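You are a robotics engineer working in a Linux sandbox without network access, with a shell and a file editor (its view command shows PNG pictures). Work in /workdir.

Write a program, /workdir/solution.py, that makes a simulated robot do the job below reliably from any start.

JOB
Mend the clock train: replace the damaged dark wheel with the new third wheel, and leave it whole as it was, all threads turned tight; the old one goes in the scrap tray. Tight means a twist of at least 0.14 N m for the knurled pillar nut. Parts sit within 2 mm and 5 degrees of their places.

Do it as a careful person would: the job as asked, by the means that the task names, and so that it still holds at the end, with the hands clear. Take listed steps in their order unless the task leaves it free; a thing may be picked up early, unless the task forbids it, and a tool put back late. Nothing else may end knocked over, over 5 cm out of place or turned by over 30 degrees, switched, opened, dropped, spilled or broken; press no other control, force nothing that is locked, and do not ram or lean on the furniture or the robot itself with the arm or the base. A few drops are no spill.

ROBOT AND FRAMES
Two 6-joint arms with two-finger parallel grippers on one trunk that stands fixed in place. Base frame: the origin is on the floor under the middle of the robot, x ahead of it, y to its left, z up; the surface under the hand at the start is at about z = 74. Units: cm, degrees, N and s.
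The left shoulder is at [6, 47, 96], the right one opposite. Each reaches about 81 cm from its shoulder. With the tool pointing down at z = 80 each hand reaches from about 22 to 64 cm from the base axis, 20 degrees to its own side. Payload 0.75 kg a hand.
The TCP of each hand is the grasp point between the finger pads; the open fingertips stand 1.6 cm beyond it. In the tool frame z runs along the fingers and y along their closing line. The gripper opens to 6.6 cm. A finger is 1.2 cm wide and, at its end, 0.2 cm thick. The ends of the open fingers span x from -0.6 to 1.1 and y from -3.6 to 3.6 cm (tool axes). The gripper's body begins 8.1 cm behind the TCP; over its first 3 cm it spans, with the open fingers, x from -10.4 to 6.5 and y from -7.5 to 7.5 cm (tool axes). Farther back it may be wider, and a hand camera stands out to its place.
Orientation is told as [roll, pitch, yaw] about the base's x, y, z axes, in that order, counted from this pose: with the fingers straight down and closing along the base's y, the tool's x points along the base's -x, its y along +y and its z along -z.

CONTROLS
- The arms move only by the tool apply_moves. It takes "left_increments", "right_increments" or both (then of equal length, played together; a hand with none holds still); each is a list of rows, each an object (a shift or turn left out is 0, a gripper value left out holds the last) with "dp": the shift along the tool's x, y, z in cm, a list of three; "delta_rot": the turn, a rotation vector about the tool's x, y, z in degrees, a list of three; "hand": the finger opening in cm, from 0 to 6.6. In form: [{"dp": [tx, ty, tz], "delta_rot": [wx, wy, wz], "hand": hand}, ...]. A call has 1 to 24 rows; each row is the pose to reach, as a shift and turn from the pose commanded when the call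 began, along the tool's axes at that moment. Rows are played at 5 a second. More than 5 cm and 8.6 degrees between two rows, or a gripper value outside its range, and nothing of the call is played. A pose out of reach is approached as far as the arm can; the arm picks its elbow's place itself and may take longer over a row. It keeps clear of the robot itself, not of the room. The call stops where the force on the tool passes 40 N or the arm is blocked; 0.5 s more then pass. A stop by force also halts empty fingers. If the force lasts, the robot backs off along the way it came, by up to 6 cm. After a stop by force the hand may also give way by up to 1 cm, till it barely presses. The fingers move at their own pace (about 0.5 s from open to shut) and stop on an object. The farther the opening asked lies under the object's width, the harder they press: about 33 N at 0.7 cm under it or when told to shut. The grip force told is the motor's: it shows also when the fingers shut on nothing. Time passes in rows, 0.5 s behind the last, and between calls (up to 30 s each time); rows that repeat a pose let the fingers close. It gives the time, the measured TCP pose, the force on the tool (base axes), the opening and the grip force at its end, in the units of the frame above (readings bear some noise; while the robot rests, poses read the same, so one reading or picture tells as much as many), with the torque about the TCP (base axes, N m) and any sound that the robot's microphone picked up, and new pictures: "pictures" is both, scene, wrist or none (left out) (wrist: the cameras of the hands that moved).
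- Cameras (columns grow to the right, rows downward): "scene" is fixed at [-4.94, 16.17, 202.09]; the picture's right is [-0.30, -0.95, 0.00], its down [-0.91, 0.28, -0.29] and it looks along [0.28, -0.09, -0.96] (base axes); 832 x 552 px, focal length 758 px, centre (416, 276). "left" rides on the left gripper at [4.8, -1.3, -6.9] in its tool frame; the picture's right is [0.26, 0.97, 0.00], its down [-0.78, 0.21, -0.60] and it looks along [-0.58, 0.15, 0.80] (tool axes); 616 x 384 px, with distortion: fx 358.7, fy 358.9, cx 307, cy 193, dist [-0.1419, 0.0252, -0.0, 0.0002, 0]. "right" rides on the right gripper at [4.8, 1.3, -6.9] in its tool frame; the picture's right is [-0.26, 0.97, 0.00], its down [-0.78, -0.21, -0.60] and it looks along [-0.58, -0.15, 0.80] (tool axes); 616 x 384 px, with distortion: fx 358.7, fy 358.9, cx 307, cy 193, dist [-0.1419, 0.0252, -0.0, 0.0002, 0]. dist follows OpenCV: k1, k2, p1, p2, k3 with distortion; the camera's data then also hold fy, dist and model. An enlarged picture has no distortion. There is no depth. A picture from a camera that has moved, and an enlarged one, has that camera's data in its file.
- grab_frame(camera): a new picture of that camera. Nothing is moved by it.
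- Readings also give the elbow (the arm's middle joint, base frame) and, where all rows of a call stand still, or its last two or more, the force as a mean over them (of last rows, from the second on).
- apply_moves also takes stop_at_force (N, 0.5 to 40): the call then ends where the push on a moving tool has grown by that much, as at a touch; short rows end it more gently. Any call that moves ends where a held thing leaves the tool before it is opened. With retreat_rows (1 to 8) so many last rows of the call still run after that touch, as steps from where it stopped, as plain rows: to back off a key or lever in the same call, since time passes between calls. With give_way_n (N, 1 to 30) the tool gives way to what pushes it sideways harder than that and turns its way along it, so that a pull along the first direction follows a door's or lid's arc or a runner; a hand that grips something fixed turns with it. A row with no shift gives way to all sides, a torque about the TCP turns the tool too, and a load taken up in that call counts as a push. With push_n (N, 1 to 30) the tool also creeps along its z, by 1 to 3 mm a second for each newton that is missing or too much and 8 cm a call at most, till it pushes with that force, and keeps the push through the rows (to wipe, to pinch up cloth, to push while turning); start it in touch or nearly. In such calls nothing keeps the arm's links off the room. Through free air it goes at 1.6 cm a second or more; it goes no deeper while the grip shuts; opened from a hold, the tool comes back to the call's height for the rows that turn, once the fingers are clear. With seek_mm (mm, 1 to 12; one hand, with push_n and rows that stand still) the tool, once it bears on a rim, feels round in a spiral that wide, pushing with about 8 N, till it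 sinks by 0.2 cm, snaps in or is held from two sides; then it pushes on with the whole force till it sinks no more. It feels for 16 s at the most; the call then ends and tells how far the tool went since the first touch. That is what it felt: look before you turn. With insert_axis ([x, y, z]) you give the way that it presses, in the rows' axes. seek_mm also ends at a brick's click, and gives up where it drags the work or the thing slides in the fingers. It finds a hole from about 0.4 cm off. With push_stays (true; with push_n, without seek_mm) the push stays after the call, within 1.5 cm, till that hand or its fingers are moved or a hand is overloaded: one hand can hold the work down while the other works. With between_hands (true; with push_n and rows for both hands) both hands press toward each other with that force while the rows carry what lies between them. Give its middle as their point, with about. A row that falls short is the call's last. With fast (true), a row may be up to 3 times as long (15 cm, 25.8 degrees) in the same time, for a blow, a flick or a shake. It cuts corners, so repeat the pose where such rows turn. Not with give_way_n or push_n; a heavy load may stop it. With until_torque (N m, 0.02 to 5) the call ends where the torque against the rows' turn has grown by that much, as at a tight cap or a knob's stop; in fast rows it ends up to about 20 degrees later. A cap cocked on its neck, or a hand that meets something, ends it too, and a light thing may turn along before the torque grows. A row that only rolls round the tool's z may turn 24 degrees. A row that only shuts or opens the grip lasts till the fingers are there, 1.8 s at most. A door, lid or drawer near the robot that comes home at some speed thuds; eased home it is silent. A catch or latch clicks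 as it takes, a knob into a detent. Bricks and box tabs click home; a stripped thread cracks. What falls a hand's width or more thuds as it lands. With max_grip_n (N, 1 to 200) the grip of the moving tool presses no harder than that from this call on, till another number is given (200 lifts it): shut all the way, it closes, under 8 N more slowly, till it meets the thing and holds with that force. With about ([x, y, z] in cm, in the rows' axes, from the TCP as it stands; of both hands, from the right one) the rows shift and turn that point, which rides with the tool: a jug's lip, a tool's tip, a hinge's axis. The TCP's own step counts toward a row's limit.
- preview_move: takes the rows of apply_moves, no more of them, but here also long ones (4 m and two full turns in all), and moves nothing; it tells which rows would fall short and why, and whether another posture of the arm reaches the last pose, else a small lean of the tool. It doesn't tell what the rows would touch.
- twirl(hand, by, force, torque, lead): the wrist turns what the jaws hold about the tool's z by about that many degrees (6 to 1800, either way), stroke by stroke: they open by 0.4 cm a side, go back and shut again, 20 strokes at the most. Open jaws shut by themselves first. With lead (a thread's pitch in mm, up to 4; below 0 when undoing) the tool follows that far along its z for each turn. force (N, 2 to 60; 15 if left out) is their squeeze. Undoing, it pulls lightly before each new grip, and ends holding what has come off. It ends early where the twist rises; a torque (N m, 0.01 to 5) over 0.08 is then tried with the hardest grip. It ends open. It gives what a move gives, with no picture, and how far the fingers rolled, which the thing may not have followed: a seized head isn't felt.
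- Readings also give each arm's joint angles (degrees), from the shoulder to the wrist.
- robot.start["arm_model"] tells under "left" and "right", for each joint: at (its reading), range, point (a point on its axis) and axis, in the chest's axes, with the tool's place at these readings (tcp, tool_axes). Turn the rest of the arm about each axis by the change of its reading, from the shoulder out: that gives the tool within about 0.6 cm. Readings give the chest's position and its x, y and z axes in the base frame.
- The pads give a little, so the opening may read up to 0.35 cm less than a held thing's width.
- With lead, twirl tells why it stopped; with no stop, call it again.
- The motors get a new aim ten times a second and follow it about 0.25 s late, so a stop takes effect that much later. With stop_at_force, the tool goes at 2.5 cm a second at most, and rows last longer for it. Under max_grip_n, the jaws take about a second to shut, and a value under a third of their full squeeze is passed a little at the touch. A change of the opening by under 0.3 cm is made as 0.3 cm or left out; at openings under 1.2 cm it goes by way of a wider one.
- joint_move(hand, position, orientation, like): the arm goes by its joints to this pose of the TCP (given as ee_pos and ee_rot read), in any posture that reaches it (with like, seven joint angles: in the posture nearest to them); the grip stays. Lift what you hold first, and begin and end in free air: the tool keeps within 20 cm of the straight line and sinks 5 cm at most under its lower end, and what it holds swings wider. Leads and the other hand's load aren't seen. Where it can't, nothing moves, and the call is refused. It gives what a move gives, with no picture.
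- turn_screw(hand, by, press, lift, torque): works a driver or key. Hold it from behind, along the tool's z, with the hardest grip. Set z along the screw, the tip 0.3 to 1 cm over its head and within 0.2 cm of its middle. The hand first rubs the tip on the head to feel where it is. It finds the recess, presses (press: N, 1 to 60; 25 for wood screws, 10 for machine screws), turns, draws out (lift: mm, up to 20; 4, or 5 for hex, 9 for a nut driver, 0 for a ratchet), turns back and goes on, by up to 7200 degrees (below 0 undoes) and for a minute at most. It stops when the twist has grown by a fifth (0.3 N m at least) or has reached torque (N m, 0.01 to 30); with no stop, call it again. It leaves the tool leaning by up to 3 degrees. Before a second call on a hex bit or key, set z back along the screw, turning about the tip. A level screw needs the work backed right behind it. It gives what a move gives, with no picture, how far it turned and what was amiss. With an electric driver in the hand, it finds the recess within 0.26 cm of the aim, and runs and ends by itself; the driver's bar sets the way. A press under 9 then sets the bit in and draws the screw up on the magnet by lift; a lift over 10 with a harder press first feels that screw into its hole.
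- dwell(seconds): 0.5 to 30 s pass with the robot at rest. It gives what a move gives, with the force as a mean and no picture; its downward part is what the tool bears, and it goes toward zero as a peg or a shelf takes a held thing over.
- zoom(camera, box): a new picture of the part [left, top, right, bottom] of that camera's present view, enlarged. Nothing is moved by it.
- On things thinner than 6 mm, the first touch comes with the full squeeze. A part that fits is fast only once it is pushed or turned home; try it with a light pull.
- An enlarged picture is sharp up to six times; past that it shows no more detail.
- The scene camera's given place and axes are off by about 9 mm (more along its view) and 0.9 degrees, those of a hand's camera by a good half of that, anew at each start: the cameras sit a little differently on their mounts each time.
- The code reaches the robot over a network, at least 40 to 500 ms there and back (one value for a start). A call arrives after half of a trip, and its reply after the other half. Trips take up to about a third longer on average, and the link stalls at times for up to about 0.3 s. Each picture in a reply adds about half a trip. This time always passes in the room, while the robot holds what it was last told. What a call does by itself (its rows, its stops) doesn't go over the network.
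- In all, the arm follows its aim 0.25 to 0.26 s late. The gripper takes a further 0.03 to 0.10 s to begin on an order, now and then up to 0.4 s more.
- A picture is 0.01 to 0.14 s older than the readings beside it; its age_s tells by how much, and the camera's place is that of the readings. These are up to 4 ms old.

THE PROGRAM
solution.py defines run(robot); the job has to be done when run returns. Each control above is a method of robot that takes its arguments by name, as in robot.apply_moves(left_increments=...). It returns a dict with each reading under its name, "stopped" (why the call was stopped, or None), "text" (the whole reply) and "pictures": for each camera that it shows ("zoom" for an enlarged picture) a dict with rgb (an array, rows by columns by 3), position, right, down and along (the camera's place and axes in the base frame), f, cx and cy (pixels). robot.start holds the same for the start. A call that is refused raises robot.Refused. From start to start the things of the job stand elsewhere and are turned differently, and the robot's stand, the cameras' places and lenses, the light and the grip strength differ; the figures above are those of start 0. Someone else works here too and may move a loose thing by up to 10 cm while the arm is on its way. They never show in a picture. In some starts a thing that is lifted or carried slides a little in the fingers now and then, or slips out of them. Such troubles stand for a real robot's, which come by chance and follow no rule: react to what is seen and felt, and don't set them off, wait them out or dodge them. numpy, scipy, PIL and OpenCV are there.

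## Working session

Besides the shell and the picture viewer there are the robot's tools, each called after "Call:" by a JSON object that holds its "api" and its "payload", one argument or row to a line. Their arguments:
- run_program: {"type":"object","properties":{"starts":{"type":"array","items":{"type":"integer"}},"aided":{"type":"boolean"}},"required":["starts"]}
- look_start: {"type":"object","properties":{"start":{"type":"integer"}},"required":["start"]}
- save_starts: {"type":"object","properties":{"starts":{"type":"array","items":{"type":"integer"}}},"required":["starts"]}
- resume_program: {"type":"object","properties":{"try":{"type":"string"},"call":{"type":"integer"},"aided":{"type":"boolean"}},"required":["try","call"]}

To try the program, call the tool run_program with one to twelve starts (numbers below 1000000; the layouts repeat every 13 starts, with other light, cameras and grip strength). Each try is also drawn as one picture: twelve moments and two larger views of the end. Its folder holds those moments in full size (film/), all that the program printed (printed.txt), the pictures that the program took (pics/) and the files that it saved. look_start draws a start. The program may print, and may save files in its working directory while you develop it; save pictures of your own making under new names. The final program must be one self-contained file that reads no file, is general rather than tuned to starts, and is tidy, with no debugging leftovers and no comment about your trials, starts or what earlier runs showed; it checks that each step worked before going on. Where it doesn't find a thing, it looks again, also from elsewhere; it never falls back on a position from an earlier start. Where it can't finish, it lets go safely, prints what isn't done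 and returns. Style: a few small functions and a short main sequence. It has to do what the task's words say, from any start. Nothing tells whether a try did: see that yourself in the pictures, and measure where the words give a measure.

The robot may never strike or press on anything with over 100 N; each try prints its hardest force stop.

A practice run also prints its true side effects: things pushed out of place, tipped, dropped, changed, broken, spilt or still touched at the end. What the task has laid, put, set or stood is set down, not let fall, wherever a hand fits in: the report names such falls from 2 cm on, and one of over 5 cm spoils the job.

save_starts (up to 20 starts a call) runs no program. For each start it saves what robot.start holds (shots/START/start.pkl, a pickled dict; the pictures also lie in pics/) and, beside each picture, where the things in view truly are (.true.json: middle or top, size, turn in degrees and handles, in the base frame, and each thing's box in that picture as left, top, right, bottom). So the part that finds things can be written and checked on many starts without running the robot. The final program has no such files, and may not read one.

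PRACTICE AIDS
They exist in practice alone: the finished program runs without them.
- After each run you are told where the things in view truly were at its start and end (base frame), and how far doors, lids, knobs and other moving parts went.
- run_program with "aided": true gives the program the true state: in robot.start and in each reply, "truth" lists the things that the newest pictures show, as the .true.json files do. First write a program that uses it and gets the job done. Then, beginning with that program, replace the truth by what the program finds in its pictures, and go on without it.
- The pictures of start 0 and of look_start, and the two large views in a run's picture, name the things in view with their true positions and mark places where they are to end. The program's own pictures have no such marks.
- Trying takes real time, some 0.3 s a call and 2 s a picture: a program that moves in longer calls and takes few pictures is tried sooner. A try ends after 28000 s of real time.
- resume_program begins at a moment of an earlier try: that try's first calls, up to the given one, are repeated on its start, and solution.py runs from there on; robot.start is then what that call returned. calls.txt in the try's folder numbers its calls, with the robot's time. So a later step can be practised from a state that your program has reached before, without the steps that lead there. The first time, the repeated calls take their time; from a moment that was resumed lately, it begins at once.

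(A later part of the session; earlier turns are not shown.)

```bash
cd /workdir; cat src/80_steps.py src/90_main.py
```

```text
# ---------------------------------------------------------------- taking and laying down

def find_near(shop, hand, part, hover):
    """The pose of a loose part as a hand sees it from behind its pose over it, else from around that; or None."""
    place, gap, relief = part.middle(part.pose), part.opening + 2.5, shop.relief(part)
    back = shifted(hover, hover[:3, 2] * [-1, -1, 0] * part.step_back)
    around = [swung(hover @ frame(position=(x, 0, -3)), place, UP * yaw) for x, yaw in ((0, 25), (0, -25), (3, 0))]
    around = [pose for pose in around if relief.allows(hand, pose, gap)]
    for pose in [back if relief.allows(hand, back, gap) else hover] + around:
        shop.travel(hand, pose, gap)
        seen = shop.spot(hand.unhidden(shop.look(hand)), part, place, 4)
        if seen is not None:
            return seen
    return None


def approach(shop, hand, part, grasp):
    """Brings the open fingers over a part and looks; gives the grasp as it then is, or None to plan anew."""
    planned = part.pose @ grasp
    hover = shifted(planned, UP * HOVER)
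    if part.fitted or part.lodged:
        shop.come_over(hand, part, hover, part.opening)
        shop.look(hand)
        return grasp
    seen = find_near(shop, hand, part, hover)
    part.pose = shop.search(part) if seen is None else seen
    grasp = min((spun(spin) @ grasp for spin in part.spins),
                key=lambda each: np.abs(difference(part.pose @ each, planned)).sum())
    miss = difference(part.pose @ grasp, planned)
    near = seen is not None and np.linalg.norm(miss[:3]) < 3 and np.linalg.norm(miss[3:]) < 20
    return grasp if near and shop.relief(part, -.25).workable(hand, part.pose @ grasp, part, HOVER) else None


def close_on(hand, part, grasp):
    """Lowers the fingers round a part and shuts them; tells whether they have it."""
    goal = shifted(part.pose @ grasp, -UP * part.dig * part.fitted)
    hand.line(shifted(goal, UP * 2.5), speed=2, gap=part.opening)
    hand.line(goal, speed=1, free=False)
    hand.settle(goal, across=.12, height=.1, tries=3)
    if part.dig and not part.fitted:
        hand.line(shifted(goal, -UP * part.dig), speed=.2, free=False)
    hand.grip(0)
    if not -.32 < hand.gap - part.width < (.55 if part.lodged else .18):
        hand.grip(part.opening)
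        hand.line(shifted(goal, UP * HOVER))
        if part.lodged:
            raise Failed(f'the fingers missed the {part.name}')
        return False
    hand.seize(part, grasp)
    return True


def take(shop, hand, part, grasp):
    """Lifts a part just clear of its place; tells whether the hand has it."""
    grasp = approach(shop, hand, part, grasp)
    if grasp is None or not close_on(hand, part, grasp):
        return False
    if part.fitted and isinstance(part, Nut):
        unscrew(shop, hand, part)
    else:
        hand.line(shifted(hand.pose, UP * 1.5), speed=.5)
    if part.fitted and isinstance(part, Wheel):
        shop.lift(hand, part.lift - 1.5)
    part.fitted = part.lodged = False
    return True


def sink(hand, goal, heights, push=3.):
    """Goes down toward a pose, height by height, till the tool bears on something; tells whether it did."""
    hand.line(shifted(goal, UP * heights[0]), speed=1, free=False)
    unloaded = hand.force[2]
    for height in heights[1:]:
        hand.line(shifted(goal, UP * height), speed=.3, free=False)
        if hand.force[2] - unloaded > push:
            return True
    return False


def let_go(shop, hand, part, pose, *gaps):
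    """Opens the fingers, gap by gap, so that a part that starts to roll comes to rest between them; then lifts them."""
    part.pose, hand.part = pose, None
    hand.relax()
    for gap in gaps:
        hand.play([hand.aim] * 4, gap)
    shop.lift(hand, HOVER)


def place_is_free(shop, view, part, pose):
    """Whether a view shows the tray, or bare mat, where a part is to lie."""
    place, tray = part.middle(pose), shop.tray
    if tray.holds(place):
        return refine(shop.masked(view, tray), tray.shape, tray.pose, tray.pose, [.3] * 3 + [1] * 3).support > .75
    return view.share(carry(spun(bearing(pose[:3, 0]), (*place[:2], TABLE)), part.footprint), 'mat') > .85


def lay(shop, hand, holds):
    """Sets the held part down on the mat, for one of the holds to take it again; without any, in the tray."""
    part = hand.part
    for last_try in (False, False, True):
        pose, grasp = last_move(shop, hand, holds)
        shop.travel(hand, shifted(pose @ grasp, UP * HOVER))
        if place_is_free(shop, hand.unhidden(shop.look(hand)), part, pose) or last_try:
            break
        shop.review([shop.tray] + shop.loose_parts())
    sink(hand, pose @ grasp, np.r_[.7, .15:-.9:-.25])
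    let_go(shop, hand, part, shop.grounded(part, pose, UP), part.width + .6, max(part.opening, 3))
    seen = shop.spot(hand.unhidden(shop.look(hand)), part, part.middle(part.pose), 4)
    part.pose = part.pose if seen is None else seen


def drag(shop, part, hand, touch, way):
    """Draws a part along the table, with the shut fingertips on its top."""
    seen = find_near(shop, hand, part, shifted(touch, UP * HOVER))
    if seen is not None:
        part.pose, touch = seen, shifted(touch, (part.middle(seen) - part.middle(part.pose)) * [1, 1, 0])
    shop.travel(hand, shifted(touch, UP * HOVER), 0)
    hand.line(shifted(touch, UP * 1.5), speed=1.5)
    hand.settle(shifted(touch, UP * 1.2), across=.12)
    if sink(hand, touch, np.r_[1.2:-1.3:-.25], 4):
        pressing = hand.aim - hand.lag.mean(0)
        path = hand.straight(hand.pose_at(pressing), shifted(hand.pose_at(pressing), way), pressing) or []
        hand.follow([pressing] + path, speed=.4, free=False)
    part.pose = shifted(part.pose, carry(hand.pose - touch, FINGERTIP) * [1, 1, 0])
    shop.lift(hand, HOVER)
    shop.review([part])


def make_room(shop, part):
    """Draws a part that lies too tight to be gripped into the open, or else moves the nearest nut out of its way."""
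    move = None if isinstance(part, Wheel) else drag_move(shop, part)
    if move:
        return drag(shop, part, *move)
    outline = carry(part.pose, part.footprint)
    nuts = [(np.linalg.norm(outline - nut.middle(nut.pose), axis=1).min(), nut) for nut in shop.loose_parts()
            if isinstance(nut, Nut) and not isinstance(part, Nut)]
    distance, nut = min(nuts, key=lambda each: each[0], default=(np.inf, None))
    if distance > 6:
        raise Failed(f'the {part.name} lies out of reach')
    return bring(shop, nut, fitting_holds(shop, nut))


def straighten(shop, wheel):
    """Takes a wheel that leans in its hole by the top, and sets it upright."""
    holds = [(0, hand, lean, 5.1) for hand in shop.hands for lean in (0, 15, 30)]
    hold, grasp = next(grasps(shop.relief(wheel), wheel, wheel.pose, holds, wheel.spins), (None, None))
    if hold and close_on(hold[1], wheel, approach(shop, hold[1], wheel, grasp)):
        hold[1].line(wheel.seat @ inverse(hold[1].hold), speed=.3, free=False)
        let_go(shop, hold[1], wheel, wheel.seat, wheel.opening)


def check_train(shop):
    """While the bridge is off, looks at the wheels in the movement and straightens those that were knocked askew."""
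    fitted = [part for part in shop.parts if part.fitted]
    for _ in range(5) if all(isinstance(part, Wheel) for part in fitted) else ():
        view = shop.close_up(shop.overview(), carry(shop.movement.pose, UP * BRIDGE_SEAT))
        wheel, pose = min(((wheel, wheel.standing_pose([view])[0]) for wheel in fitted), key=lambda each: each[1][2, 2])
        if angle(pose[:3, 2], UP) < 3.5:
            return
        wheel.pose = pose
        straighten(shop, wheel)
        wheel.pose = wheel.seat


def bring(shop, part, next_holds):
    """Lays a part on the mat so that one of the next holds can take it; without any, in the tray."""
    for _ in range(6):
        if part.fitted:
            check_train(shop)
        move = first_move(shop, part, (fitting_holds if part.fitted else all_holds)(shop, part), next_holds)
        if move is None and part.fitted:
            raise Failed(f'there is no place to lay the {part.name}')
        if move is None:
            make_room(shop, part)
        elif take(shop, move[0], part, move[1]):
            hand, grasp, pose = move
            shop.travel(hand, shifted(pose @ grasp, UP * HOVER))
            hand.gauge(shop.look(hand))
            return lay(shop, hand, next_holds)
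    raise Failed(f'the {part.name} could not be picked up')


def fetch(shop, part):
    """Takes a loose part in a hold in which it can be fitted, if need be after laying it elsewhere; gives the hand."""
    holds = fitting_holds(shop, part)
    for _ in range(7):
        options = (option for spare in SPARES[1:]
                   for option in grasps(shop.relief(part, spare), part, part.pose, holds, part.spins))
        hold, grasp = next(options, (None, None))
        if hold is None:
            bring(shop, part, holds)
        elif take(shop, hold[1], part, grasp):
            shop.lift(hold[1], HOVER - 1.5)
            hold[1].gauge(shop.look(hold[1]))
            return hold[1]
    raise Failed(f'the {part.name} could not be picked up')


# ---------------------------------------------------------------- fitting

PECKS = [(0, 0), (0, 0), (.12, 0), (-.12, 0), (0, .12), (0, -.12), (.22, .1), (-.22, -.1), (.22, -.1), (-.22, .1)]


def line_up(shop, hand, seat, across):
    """Brings the held part just over a seat, after a last look; gives the tool's pose with the part on it."""
    part = hand.part
    hand.line(shifted(seat, UP * (part.entry + .7)) @ inverse(hand.hold), speed=1.5)
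    hand.gauge(shop.look(hand))
    goal = seat @ inverse(hand.hold)
    hand.settle(shifted(goal, UP * (part.entry + .45)), hand.hold[:3, 3], across, height=.2, twist=part.twist)
    return goal


def peck(shop, hand, seat):
    """Sinks the held part toward a seat; gives how high over the seat it comes to bear."""
    sink(hand, line_up(shop, hand, seat, .05), np.arange(hand.part.entry + .2, -.25, -.22), 4)
    return (hand.pose @ hand.hold - seat)[2, 3]


def find_holes(shop, hand, seat):
    """Lowers the held wheel or bridge, here and there, till it goes in; tells whether it did.

    The camera tells little of how far off the part is. The first touch beside the hole makes up for that.
    """
    part = hand.part
    ways = np.array([heading(yaw_of(hand.pose) + quarter) for quarter in (0, 90)])
    for count, offset in enumerate(PECKS):
        rise = peck(shop, hand, shifted(seat, offset @ ways))
        if rise < .3:
            return True
        if count == 0 and abs(rise - part.entry) < .35:
            sight_line = hand.pose[:3, :3] @ (hand.hold - hand.mount)[:3, 3]
            seat = shifted(seat, sight_line * (rise - part.entry) / sight_line[2])
        hand.line(shifted(hand.pose, UP * (part.entry + .5 - rise)), speed=.5, free=False)
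    return False


def find_stud(shop, hand, seat):
    """Feels the held nut onto its stud; tells whether it seems to sit there. The arm yields outward as it presses."""
    nut, inward = hand.part, unit((hand.chain.shoulder - seat[:3, 3]) * [1, 1, 0])
    goal = line_up(shop, hand, shifted(seat, .15 * inward), .08)
    hand.line(shifted(goal, UP * (nut.entry + .1)), speed=.3, free=False)
    hand.play([hand.aim] * 2, push_n=5, seek_mm=4, insert_axis=(-hand.reading[2, :3]).tolist())
    miss = (hand.pose @ hand.hold - seat)[:3, 3]
    return np.linalg.norm(miss[:2]) < .55 and -.35 < miss[2] < nut.entry


def insert(shop, hand):
    """Lowers the held part till it is in its hole or on its studs, and keeps hold of it; tells whether it went in."""
    part = hand.part
    goal = next(seat_poses(shop.relief(part, -.25), hand, part, hand.hold), (None, None))[1]
    if goal is None:
        return False
    seat, aside = goal @ hand.hold, part.sidestep * shop.movement.pose[:3, 0]
    shop.come_over(hand, part, shifted(goal, aside + UP * part.lift))
    hand.gauge(shop.look(hand))
    hand.line(shifted(seat, aside + UP * (part.entry + 1.2)) @ inverse(hand.hold), speed=1.5)
    if (find_stud if isinstance(part, Nut) else find_holes)(shop, hand, seat):
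        return True
    shop.lift(hand, part.lift - (hand.pose @ hand.hold - seat)[2, 3])
    return False


def put_in(shop, hand, part):
    """Brings the held part onto its seat, a nut by turning it down tight; tells whether that worked."""
    if isinstance(part, Nut):
        return any(insert(shop, hand) and screw_on(shop, hand, part) for _ in range(2))
    return insert(shop, hand)


def fit(shop, part):
    """Fetches a loose part and puts it in its place."""
    if part.lodged:
        bring(shop, part, fitting_holds(shop, part))
    for _ in range(3):
        check_train(shop)
        hand = fetch(shop, part)
        if put_in(shop, hand, part):
            let_go(shop, hand, part, part.seat, part.opening)
            part.fitted = True
            return
        lay(shop, hand, fitting_holds(shop, part))
    raise Failed(f'the {part.name} does not go into its place')


# ---------------------------------------------------------------- threads

class Wrench:
    """A hand that turns a nut on its stud, stroke by stroke."""
    EASY_GRIP = 1.7

    def __init__(self, shop, hand, nut):
        self.shop, self.hand, self.nut, self.misses = shop, hand, nut, 0
        self.lean = min(nut.leans, key=lambda lean: abs(lean - angle(hand.pose[:3, 2], -UP)))
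        self.ends = sweep(shop.relief(nut), hand, nut, self.lean)
        hand.part, nut.fitted, nut.undone = None, True, np.clip(nut.undone, 0, nut.TURNS)

    @property
    def spin(self):
        return self.ends[0] + (yaw_of(inverse(self.nut.seat) @ self.hand.pose) - self.ends[0] + 15) % 360 - 15

    def pose(self, spin):
        return self.nut.seated @ self.nut.grasp(spin, self.lean)

    def offset(self):
        """How far the pads are off their place on the nut, in the tool's frame."""
        return carry(inverse(self.pose(self.spin)) @ self.hand.pose, FINGERTIP) - FINGERTIP

    def grips(self):
        return abs(self.hand.gap - self.nut.width) < .4

    def swing(self, start, by, climb, gap, pace=None, **options):
        """Sets the fingers to a gap, then turns a pose round the stud as it climbs; tells whether it got there."""
        hand, path = self.hand, [self.hand.joints]
        for share in np.linspace(0, 1, int(abs(by) / (pace or (12 if self.lean else 23))) + 2)[1:]:
            pose = shifted(swung(start, self.nut.seat[:3, 3], UP * by * share), UP * climb * share)
            path.append(hand.joints_for(pose, path[-1]))
            if path[-1] is None:
                raise Failed(f'the {self.nut.name} is out of reach')
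        aims = hand.aims_along(path, 1.5)
        return hand.play([hand.aim] + aims + aims[-1:], gap, fast=True, **options)

    def set_on(self, spin):
        self.hand.settle(self.pose(spin), across=.2, height=.2, twist=3, tries=4)
        if np.linalg.norm(self.offset()) > .45:
            self.start_over()

    def start_over(self):
        """Lifts the fingers clear of a nut that they have missed, looks, and lowers them round it again."""
        self.misses += 1
        if self.misses > 2:
            raise Lost(f'the fingers get no hold on the {self.nut.name}')
        hand, spin = self.hand, np.clip(self.spin, *self.ends)
        hand.line(shifted(hand.pose, UP * 2), speed=1, free=False)
        hand.line(shifted(self.pose(spin), UP * 2.2), speed=1, free=False, gap=self.nut.opening)
        self.shop.look(hand)
        hand.line(self.pose(spin), speed=1, free=False)
        self.set_on(spin)

    def go_back(self, spin):
        """Swings the open fingers to a spin."""
        self.swing(self.pose(self.spin), spin - self.spin, 0, self.nut.opening)
        self.set_on(spin)

    def stroke(self, spin, gap=0, press=0., **options):
        """Grips the nut and turns it to a spin, following its thread; tells whether it got there.

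        The pads may roll off a nut that resists. They are then set round it again.
        """
        hand, nut, first = self.hand, self.nut, self.spin
        start = shifted(self.pose(first) @ frame(position=self.offset() * [1, 0, 1]), -UP * press)
        done = self.swing(start, spin - first, (spin - first) / 360 * nut.PITCH, gap, **options)
        if not self.grips():
            self.start_over()
            return False
        self.misses, nut.undone = 0, nut.undone + (self.spin - first) / 360
        hand.feel(FINGERTIP, nut.middle(nut.seated))
        return done

    def comes_off(self):
        """Pulls at the nut, if it is gripped. If that lifts it off its stud, it is in the hand from then on."""
        hand, nut, start = self.hand, self.nut, self.hand.pose
        for pull in (.8, 1.4, 2) if self.grips() else ():
            hand.line(shifted(start, UP * pull), speed=.7, free=False)
            risen = carry(hand.pose - start, FINGERTIP)[2]
            if not self.grips():
                self.start_over()
                return False
            if hand.force[2] < -9:
                break
            if risen > .5:
                nut.fitted, nut.undone, nut.pose = False, nut.TURNS, shifted(nut.seated, UP * risen)
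                hand.seize(nut, nut.grasp(self.spin, self.lean))
                return True
        hand.line(start, free=False)
        return False

    def run_down(self):
        """Turns the nut down with an easy grip till it meets the bridge."""
        for _ in range(int(10 * 360 / np.ptp(self.ends))):
            self.go_back(self.ends[1])
            free = self.stroke(self.ends[0], self.EASY_GRIP, until_torque=.1)
            if self.nut.undone < (-1.5 if free else .5):
                return

    def tighten(self, twist):
        """Turns on slowly with the full grip; tells whether the twist came up so far before the pads slipped."""
        self.go_back(min(self.spin + 40, self.ends[1]))
        return not self.stroke(self.spin - 40, pace=2.5, until_torque=twist) and self.grips()


def unscrew(shop, hand, nut):
    """Undoes the gripped nut till a pull lifts it off its stud, and keeps hold of it."""
    wrench = Wrench(shop, hand, nut)
    hand.feel(FINGERTIP, nut.middle(nut.seated))
    if wrench.ends[1] - wrench.spin > 120:
        wrench.stroke(wrench.spin + 80)
    for _ in range(int(13 * 360 / np.ptp(wrench.ends))):
        wrench.stroke(wrench.ends[1])
        if nut.undone > nut.TURNS - .1 and wrench.comes_off():
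            return
        wrench.go_back(wrench.ends[0])
    raise Failed(f'the {nut.name} does not come off')


def screw_on(shop, hand, nut):
    """Turns the nut, which rests on its stud, down and tight. If its thread does not take, it stays in the hand."""
    wrench = Wrench(shop, hand, nut)
    if wrench.spin - wrench.ends[0] < 100:
        wrench.stroke(min(wrench.spin + 40, wrench.ends[1]), press=.2)
    wrench.stroke(wrench.ends[0], press=.2)
    if wrench.comes_off():
        return False
    for twist in [np.clip(.009 * hand.squeeze, .17, .24)] + [.15] * 4:
        wrench.run_down()
        if wrench.tighten(twist):
            return True
    print(f'The {nut.name} is turned as far as the pads hold, but its twist is not confirmed.')
    return True


# ---------------------------------------------------------------- the job

def list_parts(shop):
    """The parts that have to come out, in their order, and the new wheel, which is looked for."""
    movement = shop.movement
    new = Wheel('new wheel', 'third', movement)
    shop.parts = [Nut('first pillar nut', PILLARS[0], movement, (PILLARS[0], 0, NUT_SEAT)),
                  Nut('second pillar nut', PILLARS[1], movement, (PILLARS[1], 0, NUT_SEAT)),
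                  Bridge('train bridge', 'bridge', movement, (0, 0, BRIDGE_SEAT)),
                  Wheel('escape wheel', 'escape', movement), Wheel('damaged wheel', 'third', movement, 'dark'),
                  new, Wheel('centre wheel', 'centre', movement)]
    new.fitted, new.pose = False, None
    new.pose = shop.search(new)
    return shop.parts[:-1]


def take_out(shop, part):
    bring(shop, part, fitting_holds(shop, part))


def scrap(shop, part):
    """Lays a part in the tray and looks whether it is there."""
    for _ in range(3):
        bring(shop, part, [])
        shop.review([shop.tray, part])
        if shop.tray.holds(part.middle(part.pose)):
            return
    raise Failed(f'the {part.name} does not stay in the tray')


def free_hand(shop):
    """Lets the hand that is at work lay down what it holds, or open and lift clear."""
    hand = shop.busy
    if hand and not hand.part and hand.gap < 3:
        hand.grip(max(hand.gap + 1, 2))
    if hand:
        hand.line(shop.raised(hand, hand.pose, 86), speed=1.5, free=False)
    if hand and hand.part:
        lay(shop, hand, all_holds(shop, hand.part))


def find_again(shop, part):
    """Looks for what a stray part may have hit, then for the part. If it lies nowhere, it is on its seat."""
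    part.fitted, part.lodged, part.astray = False, False, True
    shop.review([other for other in shop.loose_parts() if other is not part])
    try:
        part.pose = shop.search(part)
    except Failed:
        seen = shop.search_movement(part) if isinstance(part, Wheel) else None
        part.fitted, part.lodged, part.pose = (True, False, part.seated) if seen is None else (False, True, seen)


def persist(shop, step, part):
    """Does a step; where that fails, frees the hand, finds the part again and begins anew."""
    for _ in range(3):
        try:
            return step(shop, part)
        except Failed as trouble:
            print(f'Trying again: {trouble}.')
            with contextlib.suppress(Lost):
                free_hand(shop)
            if isinstance(trouble, Lost) or part.astray or not part.fitted:
                find_again(shop, part)
    return step(shop, part)


def run(robot):
    shop, undone = Workshop(robot), ['find the parts and mend the train']
    try:
        shop.survey()
        first_nut, second_nut, bridge, escape, damaged, new = list_parts(shop)
        steps = [(take_out, part) for part in (first_nut, second_nut, bridge, escape)] + [(scrap, damaged)]
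        steps += [(fit, part) for part in (new, escape, bridge, second_nut, first_nut)]
        undone = [f'{step.__name__.replace("_", " ")} the {part.name}' for step, part in steps]
        for step, part in steps:
            persist(shop, step, part)
            undone.pop(0)
        shop.park()
    except (Failed, robot.Refused) as trouble:
        print(f'Stopped: {trouble}. Not done: {", ".join(undone) or "park the hand"}.')
        with contextlib.suppress(Failed, robot.Refused):
            free_hand(shop)
            shop.park()
```

```bash
cd /workdir; cat dev/env.py dev/t_common.py dev/t11.py dev/sum.py dev/f13.sh dev/build.py dev/sub.py; ls runs | tail -50; diff <(cat src/*.py) keep/final_053.py | head -5; diff solution.py keep/final_053.py | head
```

```text
import sys,pickle,json,glob,time
sys.path.insert(0,'/workdir/dev')
import build
exec(compile(build.src,'sol','exec'))
from mont import mont
from plot import plot
np.set_printoptions(precision=2,suppress=True,linewidth=200)
def draw(fit,k=0,z=1,crop=0):
    view,shape,corners=fit.terms[k]; o,e,s=fit.matches[k]
    im=cv2.resize(view.rgb.astype(np.uint8),None,fx=z,fy=z,interpolation=cv2.INTER_CUBIC); at=o.at(view.pixels(corners(fit.x)))
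    m=np.abs(np.sum((at-e)*o.normal,1))
    for p,ss,mm in zip(at,s,m):
        cv2.circle(im,tuple(np.round(((p+.5)*z-.5)*8).astype(int).tolist()),10,(0,255,0) if ss>.5 and mm<1.5 else (255,0,0) if ss>.5 else (0,80,255),-1,cv2.LINE_AA,3)
    if crop and len(at): im=cv2.getRectSubPix(im,(crop,crop),tuple(((at.min(0)+at.max(0))/2*z).tolist()))
    return im
def wire(view,shape,z=1,im=None):
    if im is None: im=cv2.resize(view.rgb.astype(np.uint8),None,fx=z,fy=z,interpolation=cv2.INTER_CUBIC)
    for m,c in shape.solids:
        h=cv2.convexHull((((view.project(c)+.5)*z-.5).clip(-5000,5000)*8).astype(np.int32)); cv2.polylines(im,[h],True,(0,255,255),1,cv2.LINE_AA,3)
    return im
def rpose(r,h): return frame(Rotation.from_euler('xyz',r[h+'_ee_rot'],degrees=True).as_matrix()@TOOL_DOWN,r[h+'_ee_pos'])
def kview(k,fingers=True):
    v=View.__new__(View); v.rgb=k['rgb'].astype(np.float32); v.valid=k['valid']; v.f=k['f']; v.centre=k['centre']; v.contrasts={}
    v.pose=k['pose']@k['mount'] if 'mount' in k else k['vpose']
    return v.without(fingers_shape(k['gap']).moved(k['pose'])) if fingers and 'mount' in k else v
def shot(s):
    st=pickle.load(open(f'/workdir/shots/{s}/start.pkl','rb')); T=json.load(open(f'/workdir/shots/{s}/pics/000_scene.true.json'))['things']
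    b=[t for t in T if t['name']=='train bridge'][0]; return st,T,spun(b['yaw'],b['centre'][:2]+[74])
def K(run,n): return pickle.load(open(glob.glob(f'/workdir/runs/{run}/k{n:03d}_*.pkl')[0],'rb'))
def kv(k):
    v=View.__new__(View); v.rgb=k['rgb'].astype(np.float32); v.valid=k['valid']; v.f=k['f']; v.centre=k['centre']; v.contrasts={}; v.pose=k['vpose']; return v
def savepng(ims,name,cols=2,size=None):
    size=size or ims[0].shape[1::-1]; ims=[cv2.resize(np.asarray(i).astype(np.uint8),size,interpolation=cv2.INTER_AREA) for i in ims]
    while len(ims)%cols: ims.append(np.zeros_like(ims[0]))
    cv2.imwrite('/tmp/'+name+'.png',np.vstack([np.hstack(ims[i:i+cols]) for i in range(0,len(ims),cols)])[...,::-1])
def loadck(path):
    class U(pickle.Unpickler):
        def persistent_load(s, i): return None if i in('robot','none') else globals()[i[4:]]
    return U(open('/workdir/runs/' + path + '.ck', 'rb')).load()[1]
def plays(d):
    out=[]
    with open(f'/workdir/runs/{d}/plays.pkl','rb') as f:
        try:
            while 1: out.append(pickle.load(f))
        except EOFError: return out
import pickle, time
np.set_printoptions(precision=2, suppress=True, linewidth=200)
class Count:
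    def __init__(s, robot, n=0): s.__dict__.update(r=robot, n=n, start=robot.start, Refused=robot.Refused, last=robot.start, truth={})
    def __getattr__(s, k):
        f = getattr(s.r, k)
        def g(**kw):
            s.n += 1; r = f(**kw)
            if 'time' in r: s.last = r
            if 'pictures' in r and r['pictures']: s.truth = r.get('truth', [])
            x = [l for l in r['text'].split('\n') if not l.startswith(('left', 'right', 'chest', 'time'))]
            if 'first touch: ' in r['text']: s.went = eval(r['text'].split('first touch: ')[1].split(']')[0] + ']')
            if x and k not in ('grab_frame', 'zoom'): print('   >>', ' | '.join(x).replace('; the commanded pose is now the measured one', '')[:200])
            return r
        return g
class Pk(pickle.Pickler):
    def persistent_id(s, o):
        if isinstance(o, Count): return 'robot'
        if isinstance(o, (Fit, View)): return 'none'
        if isinstance(o, type) and o.__name__ in globals() and globals()[o.__name__] is o and o.__module__ == Hand.__module__: return 'cls:' + o.__name__
def checkpoint(robot, name, obj):
    with open(name + '.ck', 'wb') as f: Pk(f).dump((robot.n, obj))
    print('CHECKPOINT', name, 'call', robot.n, 't', robot.last['time'])
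def restore(robot, path):
    class U(pickle.Unpickler):
        def persistent_load(s, i): return robot if i == 'robot' else None if i == 'none' else globals()[i[4:]]
    robot.n, obj = U(open('/workdir/runs/' + path + '.ck', 'rb')).load()
    for o in [obj] + obj.hands: o.__dict__.setdefault('gains', np.ones(3))
    return obj
KEEP = [0]
def keep(tag, view, **k):
    KEEP[0] += 1
    pickle.dump(dict(tag=tag, rgb=view.rgb.clip(0, 255).astype(np.uint8), valid=view.valid, f=view.f, centre=view.centre, vpose=view.pose, **k), open('k%03d_%s.pkl' % (KEEP[0], tag), 'wb'))
    return KEEP[0]
def tr(robot, *names): return [(*t['centre'], t['yaw'], t['tilt']) for t in robot.truth if any(n in t['name'] for n in names) and 'centre' in t]
def trp(h, part):
    T = tr(h.robot, *short(part)); c = part.middle(h.pose @ h.hold); W = h.robot.W if 'W' in h.robot.__dict__ else None
    if not T or W is None: return ''
    t = min(T, key=lambda t: np.linalg.norm(carry(W, t[:3]) - c)); return 'err(tool) %s tilt %s' % (h.pose[:3, :3].T @ (carry(W, t[:3]) - c), t[4])
def short(p): return {'new': ['third'], 'damaged': ['damaged'], 'escape': ['escape'], 'train': ['bridge'], 'centre': ['centre']}.get(p.name.split()[0], ['nut'])
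def wrapm(owner, name):
    def deco(w):
        f = getattr(owner, name) if not isinstance(owner, dict) else owner[name]
        def g(*a, **k): return w(f, *a, **k)
        if isinstance(owner, dict): owner[name] = g
        else: setattr(owner, name, g)
    return deco
FITS = []
Hand.torque = property(lambda h: np.array(h.reply[h.side + '_ft_torque']))
@wrapm(Fit, '__init__')
def _(f, s, *a, **k): f(s, *a, **k); FITS.append(s); del FITS[:-8]
@wrapm(Hand, 'sight')
def _(f, h, view, shape):
    FITS.clear(); before = h.pose; ok = f(h, view, shape); fit = max(FITS, key=lambda e: e.merit)
    n = keep('look', view, side=h.side, pose=h.pose, mount=h.mount, gap=h.gap, hold=h.hold, part=h.part and h.part.name, solids=shape.solids, truth=h.robot.truth)
    print('  sight k%d' % n, h.side[0], 't', h.robot.last['time'], ok, difference(h.pose, before), 'sup %.2f n %d' % (fit.support, fit.count), 'sd', np.sqrt(np.diag(fit.doubt))[:3]); return ok
@wrapm(Hand, 'find_mount')
def _(f, h, views):
    FITS.clear(); before = h.mount; ok = f(h, views); print('  mount', h.side, ok, difference(h.mount, before), 'sup %.2f' % max(e.support for e in FITS)); return ok
@wrapm(Hand, 'gauge')
def _(f, h, view, *a):
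    FITS.clear(); before = h.hold; f(h, view, *a); ok = h.hold is not before; fit = max(FITS, key=lambda e: e.merit) if FITS else None; P = h.pose @ h.hold
    print('  gauge', ok, difference(h.hold, before), 'at', h.hold[:3, 3], 'sup %.2f n %d' % (fit.support, fit.count) if fit else '', 'tilt %.1f' % angle(P[:3, 2], UP), trp(h, h.part)); return ok
LOCATED = [None]
@wrapm(globals(), 'locate')
def _(f, *a): LOCATED[0] = f(*a); return LOCATED[0]
@wrapm(Workshop, 'spot')
def _(f, w, view, thing, place, *a):
    FITS.clear(); t = time.process_time(); pose = f(w, view, thing, place, *a); fit = LOCATED[0]
    n = keep('spot', view, name=thing.name, place=place, fitpose=fit.pose, others=[s.solids for s in w.others(thing)], truth=w.robot.truth)
    print('  spot k%d' % n, thing.name, pose is not None, thing.middle(fit.pose), 'az %.0f tilt %.0f' % (bearing(fit.pose[:3, 2 if 'wheel' in thing.name else 0]), angle(fit.pose[:3, 2], UP)), 'sup %.2f n %d cpu %.1f' % (fit.support, fit.count, time.process_time() - t)); return pose
def state(h, tag, G=None, P=FINGERTIP):
    print(tag, 't', h.robot.last['time'], carry(h.pose, P) - (0 if G is None else carry(G, P)), 'gap', h.gap, h.squeeze, 'F', h.force, 'T', h.torque)
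@wrapm(globals(), 'peck')
def _(f, w, h, seat):
    r = f(w, h, seat); v = h.picture(); n = keep('peck', v, side=h.side, pose=h.pose, mount=h.mount, gap=h.gap, hold=h.hold, part=h.part.name, seat=seat, truth=h.robot.truth)
    print(' PECK k%d' % n, 'aim', carry(inverse(h.part.seat), seat[:3, 3]), 'is', carry(inverse(h.part.seat), (h.pose @ h.hold)[:3, 3]), 'rise %.2f' % r, trp(h, h.part)); return r
@wrapm(Hand, 'settle')
def _(f, h, goal, point=FINGERTIP, *a, **k):
    t = h.robot.last['time']; r = f(h, goal, point, *a, **k); print('  settle', r, carry(h.pose, point) - carry(goal, point), difference(h.pose, goal)[3:], 'dt %.1f' % (h.robot.last['time'] - t)); return r
@wrapm(Wrench, 'stroke')
def _(f, s, *a, **k):
    h = s.hand; off = s.offset()
    try: return f(s, *a, **k)
    finally: print('   stroke t', h.robot.last['time'], 'undone %.2f J3 %.0f' % (s.nut.undone, h.joints[2]), off, s.offset(), 'F', h.force, 'Tz', h.torque[2], h.gap, h.squeeze, getattr(h, 'felt', ''))
@wrapm(Wrench, 'comes_off')
def _(f, s):
    b = s.hand.pose; log = []; line = s.hand.line
    def spy(*a, **k): line(*a, **k); log.append('%.2f/%.0fN' % (carry(s.hand.pose - b, FINGERTIP)[2], s.hand.force[2]))
    s.hand.line = spy
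    try: r = f(s)
    finally: del s.hand.line
    print('   pull', r, log); return r
@wrapm(Wrench, 'start_over')
def _(f, s): print('   START OVER', s.offset(), s.hand.gap); f(s)
@wrapm(Wrench, 'tighten')
def _(f, s, twist):
    near = lambda: (s.hand.picture(), min(tr(s.hand.robot, 'nut') or [(0, 0)], key=lambda t: np.linalg.norm(t[:2] - s.nut.seat[:2, 3])))[1]
    b = near(); r = f(s, twist); print('   tighten', r, '%.2f' % twist, 'T', s.hand.torque, 'axial %.2f' % (s.hand.torque @ -s.hand.pose[:3, 2]), b, near()); return r
@wrapm(globals(), 'persist')
def _(f, w, step, part):
    print('==', step.__name__, part.name, 't', w.robot.last['time'], time.strftime('%H:%M')); f(w, step, part); checkpoint(w.robot, '%s%d' % (step.__name__, w.parts.index(part)), w)
@wrapm(globals(), 'fetch')
def _(f, w, part):
    h = w.busy if w.busy and w.busy.part is part else f(w, part); checkpoint(w.robot, 'held%d' % w.parts.index(part), w); return h
main = run
def go_on(robot, path, steps):
    w = restore(robot, path)
    for step, i in steps: persist(w, step, w.parts[i])
    w.park()
FITS_ALL = [(fit, i) for i in (5, 3, 2, 1, 0)]
@wrapm(Hand, 'feel')
def _(f, h, point, place):
    b = h.pose; m = (place - carry(b, point)) @ b[:3, 1]; f(h, point, place); h.felt = '%.2f>%.2f' % (m, (place - carry(h.pose, point)) @ b[:3, 1])
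@wrapm(Hand, 'play')
def _(f, h, aims, *a, **k):
    if 'seek_mm' not in k: return f(h, aims, *a, **k)
    out = unit((h.part.seat[:3, 3] - h.chain.shoulder) * [1, 1, 0]); B = np.array([out, np.cross(UP, out), UP])
    where = lambda: B @ (h.pose @ h.hold - h.part.seat)[:3, 3]
    print(' SEEK from', where(), 'F', h.force, 'lag', (h.aim - h.joints)[:3]); t = h.robot.last['time']; h.robot.went = None
    r = f(h, aims, *a, **k); h.robot.grab_frame(camera=h.side)
    print('   touch', where() - B @ h.robot.went if h.robot.went else None, 'end', where(), 'dt %.1f' % (h.robot.last['time'] - t), 'stopped', not r, 'F', h.force, trp(h, h.part)); return r
@wrapm(Hand, 'stay')
def _(f, h):
    p, t = h.pose, h.robot.last['time']; f(h); print('   stay', difference(h.pose, p)[:3], 'dt %.1f' % (h.robot.last['time'] - t), 'F', h.force)

@wrapm(Wheel, 'standing_pose')
def _(f, s, view):
    p = f(s, view); print('  stands', s.name, '%.1f' % angle(p[0][:3, 2], UP), '%.2f' % p[1]); return p
@wrapm(globals(), 'straighten')
def _(f, w, wheel):
    tl = lambda: [(t['name'][:3], t['tilt']) for t in w.robot.truth if 'wheel' in t['name'] and t.get('tilt')]
    print(' STRAIGHTEN', wheel.name, '%.1f' % angle(wheel.pose[:3, 2], UP), tl(), 't', w.robot.last['time']); f(w, wheel); print('   done t', w.robot.last['time'])
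@wrapm(Wheel, 'lodged_pose')
def _(f, s, views, room):
    ns = [keep('lodge', v, name=s.name, seat=s.seat, truth=SHOP[0].robot.truth) for v in views]; p = f(s, views, room)
    print(' LODGED', ns, s.name, (s.middle(p[0]), 'tilt %.0f score %.2f' % (angle(p[0][:3, 2], UP), p[1])), [(carry(SHOP[0].robot.W, t[:3]), t[4]) for t in tr(SHOP[0].robot, *short(s))]); return p
SHOP = [None]
@wrapm(Workshop, 'search_movement')
def _(f, w, wheel): SHOP[0] = w; return f(w, wheel)
def logged(test):
    def run(robot):
        import traceback, sys
        with open('log.txt', 'w', buffering=1) as f, contextlib.redirect_stdout(f):
            try: test(Count(robot))
            except Exception: traceback.print_exc(file=f); print('CRASH')
        print(*[l[:150] for l in open('log.txt') if l.startswith(('CRASH', 'Stopped', 'Trying', 'LOST'))])
    return run
@wrapm(globals(), 'list_parts')
def _(f, w):
    b = [t for t in w.robot.start.get('truth', []) if t['name'] == 'train bridge']
    if b: w.robot.W = w.movement.pose @ inverse(spun(b[0]['yaw'], (*b[0]['centre'][:2], 74)))
    return f(w)
@wrapm(globals(), 'resting_pose')
def _(f, w, h, part, grasp, holds, spare):
    t = time.process_time(); p = f(w, h, part, grasp, holds, spare)
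    print('  rest', h.side[0], 'spare', spare, None if p is None else part.middle(p), '' if p is None else 'tool tilt %.0f slack %.1f' % (angle((p @ grasp)[:3, 2], -UP), h.chain.slack(p @ grasp)), 'cpu %.1f' % (time.process_time() - t)); return p
PLAYS = []
@wrapm(Hand, 'play')
def _(f, h, aims, *a, **k):
    import sys
    names = []; fr = sys._getframe()
    while fr:
        if fr.f_code.co_name not in ('g', '_', 'play', 'follow'): names.append(fr.f_code.co_name)
        fr = fr.f_back
    rec = dict(side=h.side, t=h.robot.last['time'], aim0=h.aim, q0=h.joints, aims=np.array(aims), lag=h.lag.copy(), p0=h.pose, F0=h.force, part=h.part and h.part.name, gap=a[0] if a else k.get('gap'), opts=list(k), who=names[:3], hold=h.hold)
    try: return f(h, aims, *a, **k)
    finally:
        rec.update(aim1=h.aim, q1=h.joints, p1=h.pose, F1=h.force, T1=h.torque, stopped=h.reply.get('stopped'), t1=h.robot.last['time'])
        with open('plays.pkl', 'ab') as out: pickle.dump(rec, out)
run = logged(main)
"""Short summary of a batch: python3 dev/sum.py RUN"""
import sys,glob,re
for d in sorted(glob.glob(f'/workdir/runs/{int(sys.argv[1]):03d}_start*')):
    out=[]; L=open(d+'/log.txt').read().split('\n')
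    for l in L:
        if l.startswith('== '): w=l.split(); out.append(f'\n  [{w[1][:4]} {w[2]} {float(w[-2]):.0f} {w[-1]}]' if w[2]=='first' and 'take' in w[1] or w[2]=='new' else f'[{w[1][:4]} {w[2]} {float(w[-2]):.0f}]')
        elif 'PECK' in l: out.append('p'+re.search(r'rise (\S+)',l)[1])
        elif l.startswith('   touch'): out.append('seek'+re.sub(r'\s+',' ',l.split('end ')[1].split(' stopped')[0]))
        elif 'gauge False' in l: out.append('g!')
        elif 'sight' in l and 'False' in l: out.append('s!')
        elif 'spot' in l and 'False' in l: out.append('o!')
        elif 'tighten' in l: out.append('T' if 'True' in l else 'T!')
        elif l.startswith('   pull'): out.append('off' if 'True' in l else 'held')
        elif l.startswith(' STRAIGHTEN'): out.append('STR:'+l.split()[1][:3]+l.split()[3])
        elif l.startswith(' LODGED'): out.append('LODGED'+('-' if 'None' in l else '+'))
        elif 'heard' in l: out.append('<'+l.split('heard: ')[1].split('|')[0].strip()+'>')
        elif l.startswith(('Trying','Stopped','CRASH')): out.append('**'+l[:110]+'**')
    print(d.split('/')[-1],*out)
cd /workdir; python3 dev/fake.py 0 1 2 3 4 5 6 > /tmp/f1.txt 2>&1 & python3 dev/fake.py 7 8 9 10 11 12 > /tmp/f2.txt 2>&1; wait; cat /tmp/f1.txt /tmp/f2.txt | cut -c1-230
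import glob,sys
files=sorted(glob.glob('/workdir/src/*.py'))
src=''.join(open(f).read() for f in files)
if __name__=='__main__':
    extra=''.join('\n'+open(f).read() for f in sys.argv[1:])
    open('/workdir/solution.py','w').write(src.rstrip()+'\n'+extra)
def sub(path,a,b):
    path='/workdir/'+path; s=open(path).read(); assert s.count(a)==1,(path,a,s.count(a)); open(path,'w').write(s.replace(a,b))
046_start138
046_start139
046_start140
046_start141
046_start142
046_start143
046_start144
046_start145
046_start146
046_start147
048_start136
049_start136
050_start136
051_start141
051_start148
051_start149
051_start150
051_start151
051_start152
051_start153
051_start154
051_start155
051_start156
051_start157
051_start518
052_start149
052_start156
052_start158
052_start159
052_start160
052_start161
052_start162
052_start163
052_start164
052_start165
052_start166
052_start518
053_start200
053_start201
053_start202
053_start203
053_start204
053_start205
053_start206
053_start207
053_start208
053_start209
053_start210
053_start211
054_start205
```

```bash
cd /workdir; for s in 205 208 211; do echo == $s; ls runs/053_start$s | head -20; ls runs/053_start$s/pics | wc -l; cat runs/053_start$s/printed.txt; done; ls runs/054_start205; df -h /workdir | tail -1
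```

```text
== 205
0
== 208
0
== 211
0
calls.txt
film
film.png
pics
printed.txt
solution.py
/dev/vda        252G   16G   66G  20% /ls: cannot access 'runs/053_start205/pics': No such file or directory
cat: runs/053_start205/printed.txt: No such file or directory
ls: cannot access 'runs/053_start208/pics': No such file or directory
cat: runs/053_start208/printed.txt: No such file or directory
ls: cannot access 'runs/053_start211/pics': No such file or directory
cat: runs/053_start211/printed.txt: No such file or directory
```

```bash
cd /workdir
cat dev/fake.py | head -70; for r in runs/04[0-9]_*; do [ -s $r/log.txt ] && echo -n "$(basename $r) "; done; echo; grep -h "stands" runs/043_*/log.txt | awk '{print $2,$5}' | sort | awk '{a[$1]=a[$1]" "$2} END{for(k in a) print k, a[k]}' | cut -c1-700; ls shots | tr '\n' ' '
```

```text
"""Offline run of the whole program on a kinematic fake robot (no pictures)."""
exec(open('/workdir/dev/env.py').read())
import traceback,os
DEV=[a for a in sys.argv[1:] if not a.isdigit()]; sys.argv=[a for a in sys.argv if a not in DEV]
if DEV:
    os.chdir('/tmp'); exec(open('/workdir/dev/t_common.py').read()+open('/workdir/dev/'+DEV[0]+'.py').read()); keep=lambda *a,**k:0; checkpoint=lambda *a:None; Count0=Count; Count=lambda r:r.w.robot
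class Fake:
    class Refused(Exception): pass
    def __init__(s): s.t=0; s.n=0; s.start={'time':0}
    def grab_frame(s,camera): return {'text':'time'}
    def reply(s,h,gap,stopped=None,F=0,T=0):
        P=h.chain.forward(h.q)[0]; p=h.side+'_'
        return {'text':'time','time':round(s.t,1),p+'ee_pos':P[:3,3],p+'ee_rot':Rotation.from_matrix(P[:3,:3]@TOOL_DOWN).as_euler('xyz',degrees=True),p+'finger_gap':gap,p+'grasp_force':0,p+'wrist_force':[0,0,F],p+'ft_torque':[0,0,T],p+'joint angles':np.insert(h.q,2,0),'stopped':stopped}
    def joint_move(s,hand,position,orientation,like):
        h=[h for h in s.w.hands if h.side==hand][0]; s.t+=1; s.n+=1; T=h.torque[2]
        h.q=h.chain.solve(frame(Rotation.from_euler('xyz',orientation,degrees=True).as_matrix()@TOOL_DOWN,position),h.joints); return s.reply(h,h.gap)
    def apply_moves(s,left_increments=None,right_increments=None,fast=False,until_torque=None,push_n=None,seek_mm=None,insert_axis=None):
        if seek_mm:
            h=s.w.busy; P=h.pose@h.hold; h.q=h.joints_for(shifted(h.pose,h.part.seat[:3,3]+UP*.6-P[:3,3]),h.joints); s.t+=10; h.part.u=6.1
            return s.reply(h,h.gap,'sank')
        rows=left_increments or right_increments; h=[h for h in s.w.hands if h.side==('left' if left_increments else 'right')][0]
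        A=h.chain.forward(h.aim)[0]; q=h.aim; s.t+=.2*len(rows)+.7; s.n+=1; prev=np.eye(4); y0=yaw_of(h.pose); dy=0
        for r in rows:
            S=frame(turn(r['delta_rot']),r['dp']); d=difference(S,prev); prev=S
            assert np.linalg.norm(d[:3])<(15 if fast else 5) and np.linalg.norm(d[3:])<(25.8 if fast else 8.6),d
            q=h.chain.solve(A@S,q); assert q is not None
            y1=yaw_of(h.pose_at(q)); dy+=wrap(y1-y0); y0=y1
        h.q=q; gap=rows[-1].get('hand',h.gap); tip=carry(h.pose_at(q),FINGERTIP); T=0; stop=None
        if 'hand' in rows[-1]:
            near=min(s.w.parts,key=lambda p:np.linalg.norm(p.middle(p.pose)-tip)+9*(p.name=='new wheel' and s.w.parts[4].fitted)) if s.w.parts else None
            nuts=[p for p in s.w.parts[:2] if np.linalg.norm(p.middle(p.seat)-tip)<2]
            if nuts and nuts[0].fitted or nuts and h.part is None: near=nuts[0]
            gap=max(gap,near.width-.07) if near else gap
            if nuts and gap<2.2:
                n=nuts[0]; n.u=min(max(getattr(n,'u',0)+dy/360,0),6.1)
                if n.u==0 and dy<0: T=.31; stop='torque' if until_torque else None
        elif h.part is None and 2<gap<2.2:
            n=[p for p in s.w.parts[:2] if np.linalg.norm(p.middle(p.seat)-tip)<3]
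            if n and n[0].u<6.1: h.q=h.joints
        F=0
        if h.part and h.part.name!='x':
            P=h.pose_at(q)@h.hold; low=carry(P,h.part.feet)[:,2].min()
            if low<74.0: F=6
            if isinstance(h.part,Nut) and not h.part.fitted and np.linalg.norm((P-h.part.seat)[:2,3])<1:
                top=1.0 if np.linalg.norm((P-h.part.seat)[:2,3])>.1 else .65; r=P[2,3]-h.part.seat[2,3]
                if r<top: F=6; h.q=h.joints_for(shifted(h.pose_at(q),UP*(top-r)),q)
        return s.reply(h,gap,stop,F,T)
Hand.picture=lambda h: type('V',(),dict(share=lambda *a:1))(); Hand.sight=lambda *a:True; Hand.gauge=lambda *a:True; Hand.unhidden=lambda h,v:v; Hand.note_lag=lambda *a:None
place_is_free=lambda *a:True; Workshop.spot=lambda w,v,t,p,r:t.pose; Workshop.review=lambda w,t:w.park(); Workshop.survey=lambda w:None
Workshop.overview=lambda w:w.park(); Workshop.close_up=lambda *a:None; RS=np.random.default_rng(int(os.environ.get('ASKEW',0)))
def _standing(w,view):
    t=RS.normal(size=3)*[1,1,0]; return swung(w.seat,carry(w.seat,UP*.6),unit(t)*11*(RS.random()<.15*('ASKEW' in os.environ))),1
Wheel.standing_pose=_standing; S0=straighten
def straighten(w,wheel):
    n=f.n; S0(w,wheel); out.append(wheel.name[:1].upper()+('+' if f.n>n+6 else '-' if f.n>n else '?'))
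def load(s):
    r=('014' if s==2 else '015')+f'_start{s}'; w,new=loadck(r+'/found'); m=w.movement
    w.parts=[]
    w.tray.pose=spun(bearing(w.tray.pose[:3,0]),(*w.tray.pose[:2,3],74)); w.bench=Bench(kv(K(r,6 if s==9 else 5)).without(*w.others()),m.pose)
    def search(w,t): return w.grounded(t,new.pose,UP)
    Workshop.search=search; f=Fake(); f.w=w; w.robot=Count0(f) if DEV else f
    for h in w.hands: h.robot=w.robot; h.lag*=0; h.aim=h.q=h.joints; h.home=tool_pose(h.chain.shoulder+(38,0,13),0,0)
    return w,f
R0=resting_pose; SP=[]
def resting_pose(w,h,part,g,holds,spare):
    p=R0(w,h,part,g,holds,spare)
    if p is not None and isinstance(part,Wheel) and holds and h.part: out.append('<%s %.2f %.0f,%.0f az%.0f>'%(part.name[:3],spare,*part.middle(p)[:2],bearing(p[:3,2])))
    return p
W=Workshop; P0=persist
def persist(w,step,p):
040_start1 040_start4 040_start6 040_start7 041_start11 041_start4 041_start6 041_start7 042_start100 042_start101 042_start102 042_start103 042_start104 042_start105 042_start106 042_start107 042_start108 042_start109 042_start110 042_start111 043_start60 043_start61 043_start62 043_start63 043_start64 043_start65 043_start66 043_start67 043_start68 043_start69 043_start70 043_start71 
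0 1 10 100 101 102 103 104 105 106 107 108 109 11 110 111 112 113 114 115 116 117 118 119 12 120 121 122 123 124 125 126 127 128 129 13 130 131 132 133 134 135 136 137 138 139 14 140 141 142 143 144 145 146 15 16 17 18 19 2 20 21 22 23 24 25 3 4 5 500 501 502 503 504 505 506 507 508 509 510 511 512 513 514 515 516 517 518 519 6 7 8 9 
```

```bash
cd /workdir; ls runs/054_start205/film runs/054_start205/pics; cat runs/054_start205/printed.txt | head; head -c 1500 runs/054_start205/calls.txt; wc runs/054_start205/calls.txt
```

```text
runs/054_start205/film:
00_0s.png
01_45s.png
02_82s.png
03_121s.png
04_169s.png
05_239s.png
06_332s.png
07_455s.png
08_626s.png
09_741s.png
10_866s.png
11_902s.png

runs/054_start205/pics:
525_scene.json
525_scene.png
526_scene.json
526_scene.png
527_zoom.json
527_zoom.png
1 1.2 s joint_move
2 3.4 s joint_move
3 3.8 s grab_frame
4 4.5 s grab_frame
5 7.1 s zoom
6 8.5 s grab_frame
7 9.4 s zoom
8 10.4 s grab_frame
9 15.2 s apply_moves
10 15.6 s grab_frame
11 21.4 s apply_moves
12 25.1 s apply_moves
13 25.5 s grab_frame
14 30.3 s apply_moves
15 30.8 s grab_frame
16 34.4 s zoom
17 40.2 s apply_moves
18 40.7 s grab_frame
19 43.1 s apply_moves
20 43.7 s grab_frame
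21 45.3 s apply_moves
22 47.0 s apply_moves
23 48.1 s apply_moves
24 49.3 s apply_moves
25 50.4 s apply_moves
26 51.9 s apply_moves
27 53.9 s apply_moves
28 57.3 s apply_moves
29 58.4 s apply_moves
30 61.0 s apply_moves
31 63.7 s apply_moves
32 66.3 s apply_moves
33 69.7 s apply_moves
34 72.3 s apply_moves
35 75.6 s apply_moves
36 78.2 s apply_moves
37 81.5 s apply_moves
38 84.0 s apply_moves
39 87.0 s apply_moves
40 89.5 s apply_moves
41 92.9 s apply_moves
42 95.5 s apply_moves
43 98.5 s apply_moves
44 99.6 s apply_moves
45 100.7 s apply_moves
46 101.8 s apply_moves
47 103.0 s apply_moves
48 105.6 s apply_moves
49 109.0 s apply_moves
50 110.1 s apply_moves
51 112.7 s apply_moves
52 116.1 s apply_moves
53 118.6 s apply_moves
54 121.1 s apply_moves
55 122.3 s apply_moves
56 124.8 s apply_moves
57 128.2 s apply_moves
58 129.3 s apply_moves
59 131.8 s apply_moves
60 135.3 s apply_moves
61 136.5 s apply_moves
62 139.1 s apply_moves
63 142.5 s apply_moves
64 143.7 s apply_moves
65 146.2 s apply_moves
66 149.6 s apply_moves
67 150.9 s apply_moves
68 153.5 s apply_moves
69 156.4 s apply_moves
70 15  472  1888 10882 runs/054_start205/calls.txt
```

```bash
cd /workdir; python3 -c "
import cv2,numpy as np
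ims=[cv2.imread('runs/054_start205/film/'+n) for n in ('08_626s.png','09_741s.png','10_866s.png')]+[cv2.imread('runs/054_start205/pics/527_zoom.png')]
print([i.shape for i in ims])
ims=[cv2.resize(i,(832,552)) for i in ims]
cv2.imwrite('/tmp/a.png',np.vstack([np.hstack(ims[:2]),np.hstack(ims[2:])]))"; cat runs/054_start205/pics/525_scene.json | head -c 600
```

```text
[(400, 640, 3), (400, 640, 3), (400, 640, 3), (552, 832, 3)]
{"position": [14.88, -1.07, 165.88], "right": [-0.5186, -0.855, 0.0], "down": [-0.8019, 0.4865, -0.3468], "along": [0.2965, -0.1799, -0.9379], "f": 712.7, "cx": 416.0, "cy": 276.0, "age_s": 0.046}
```

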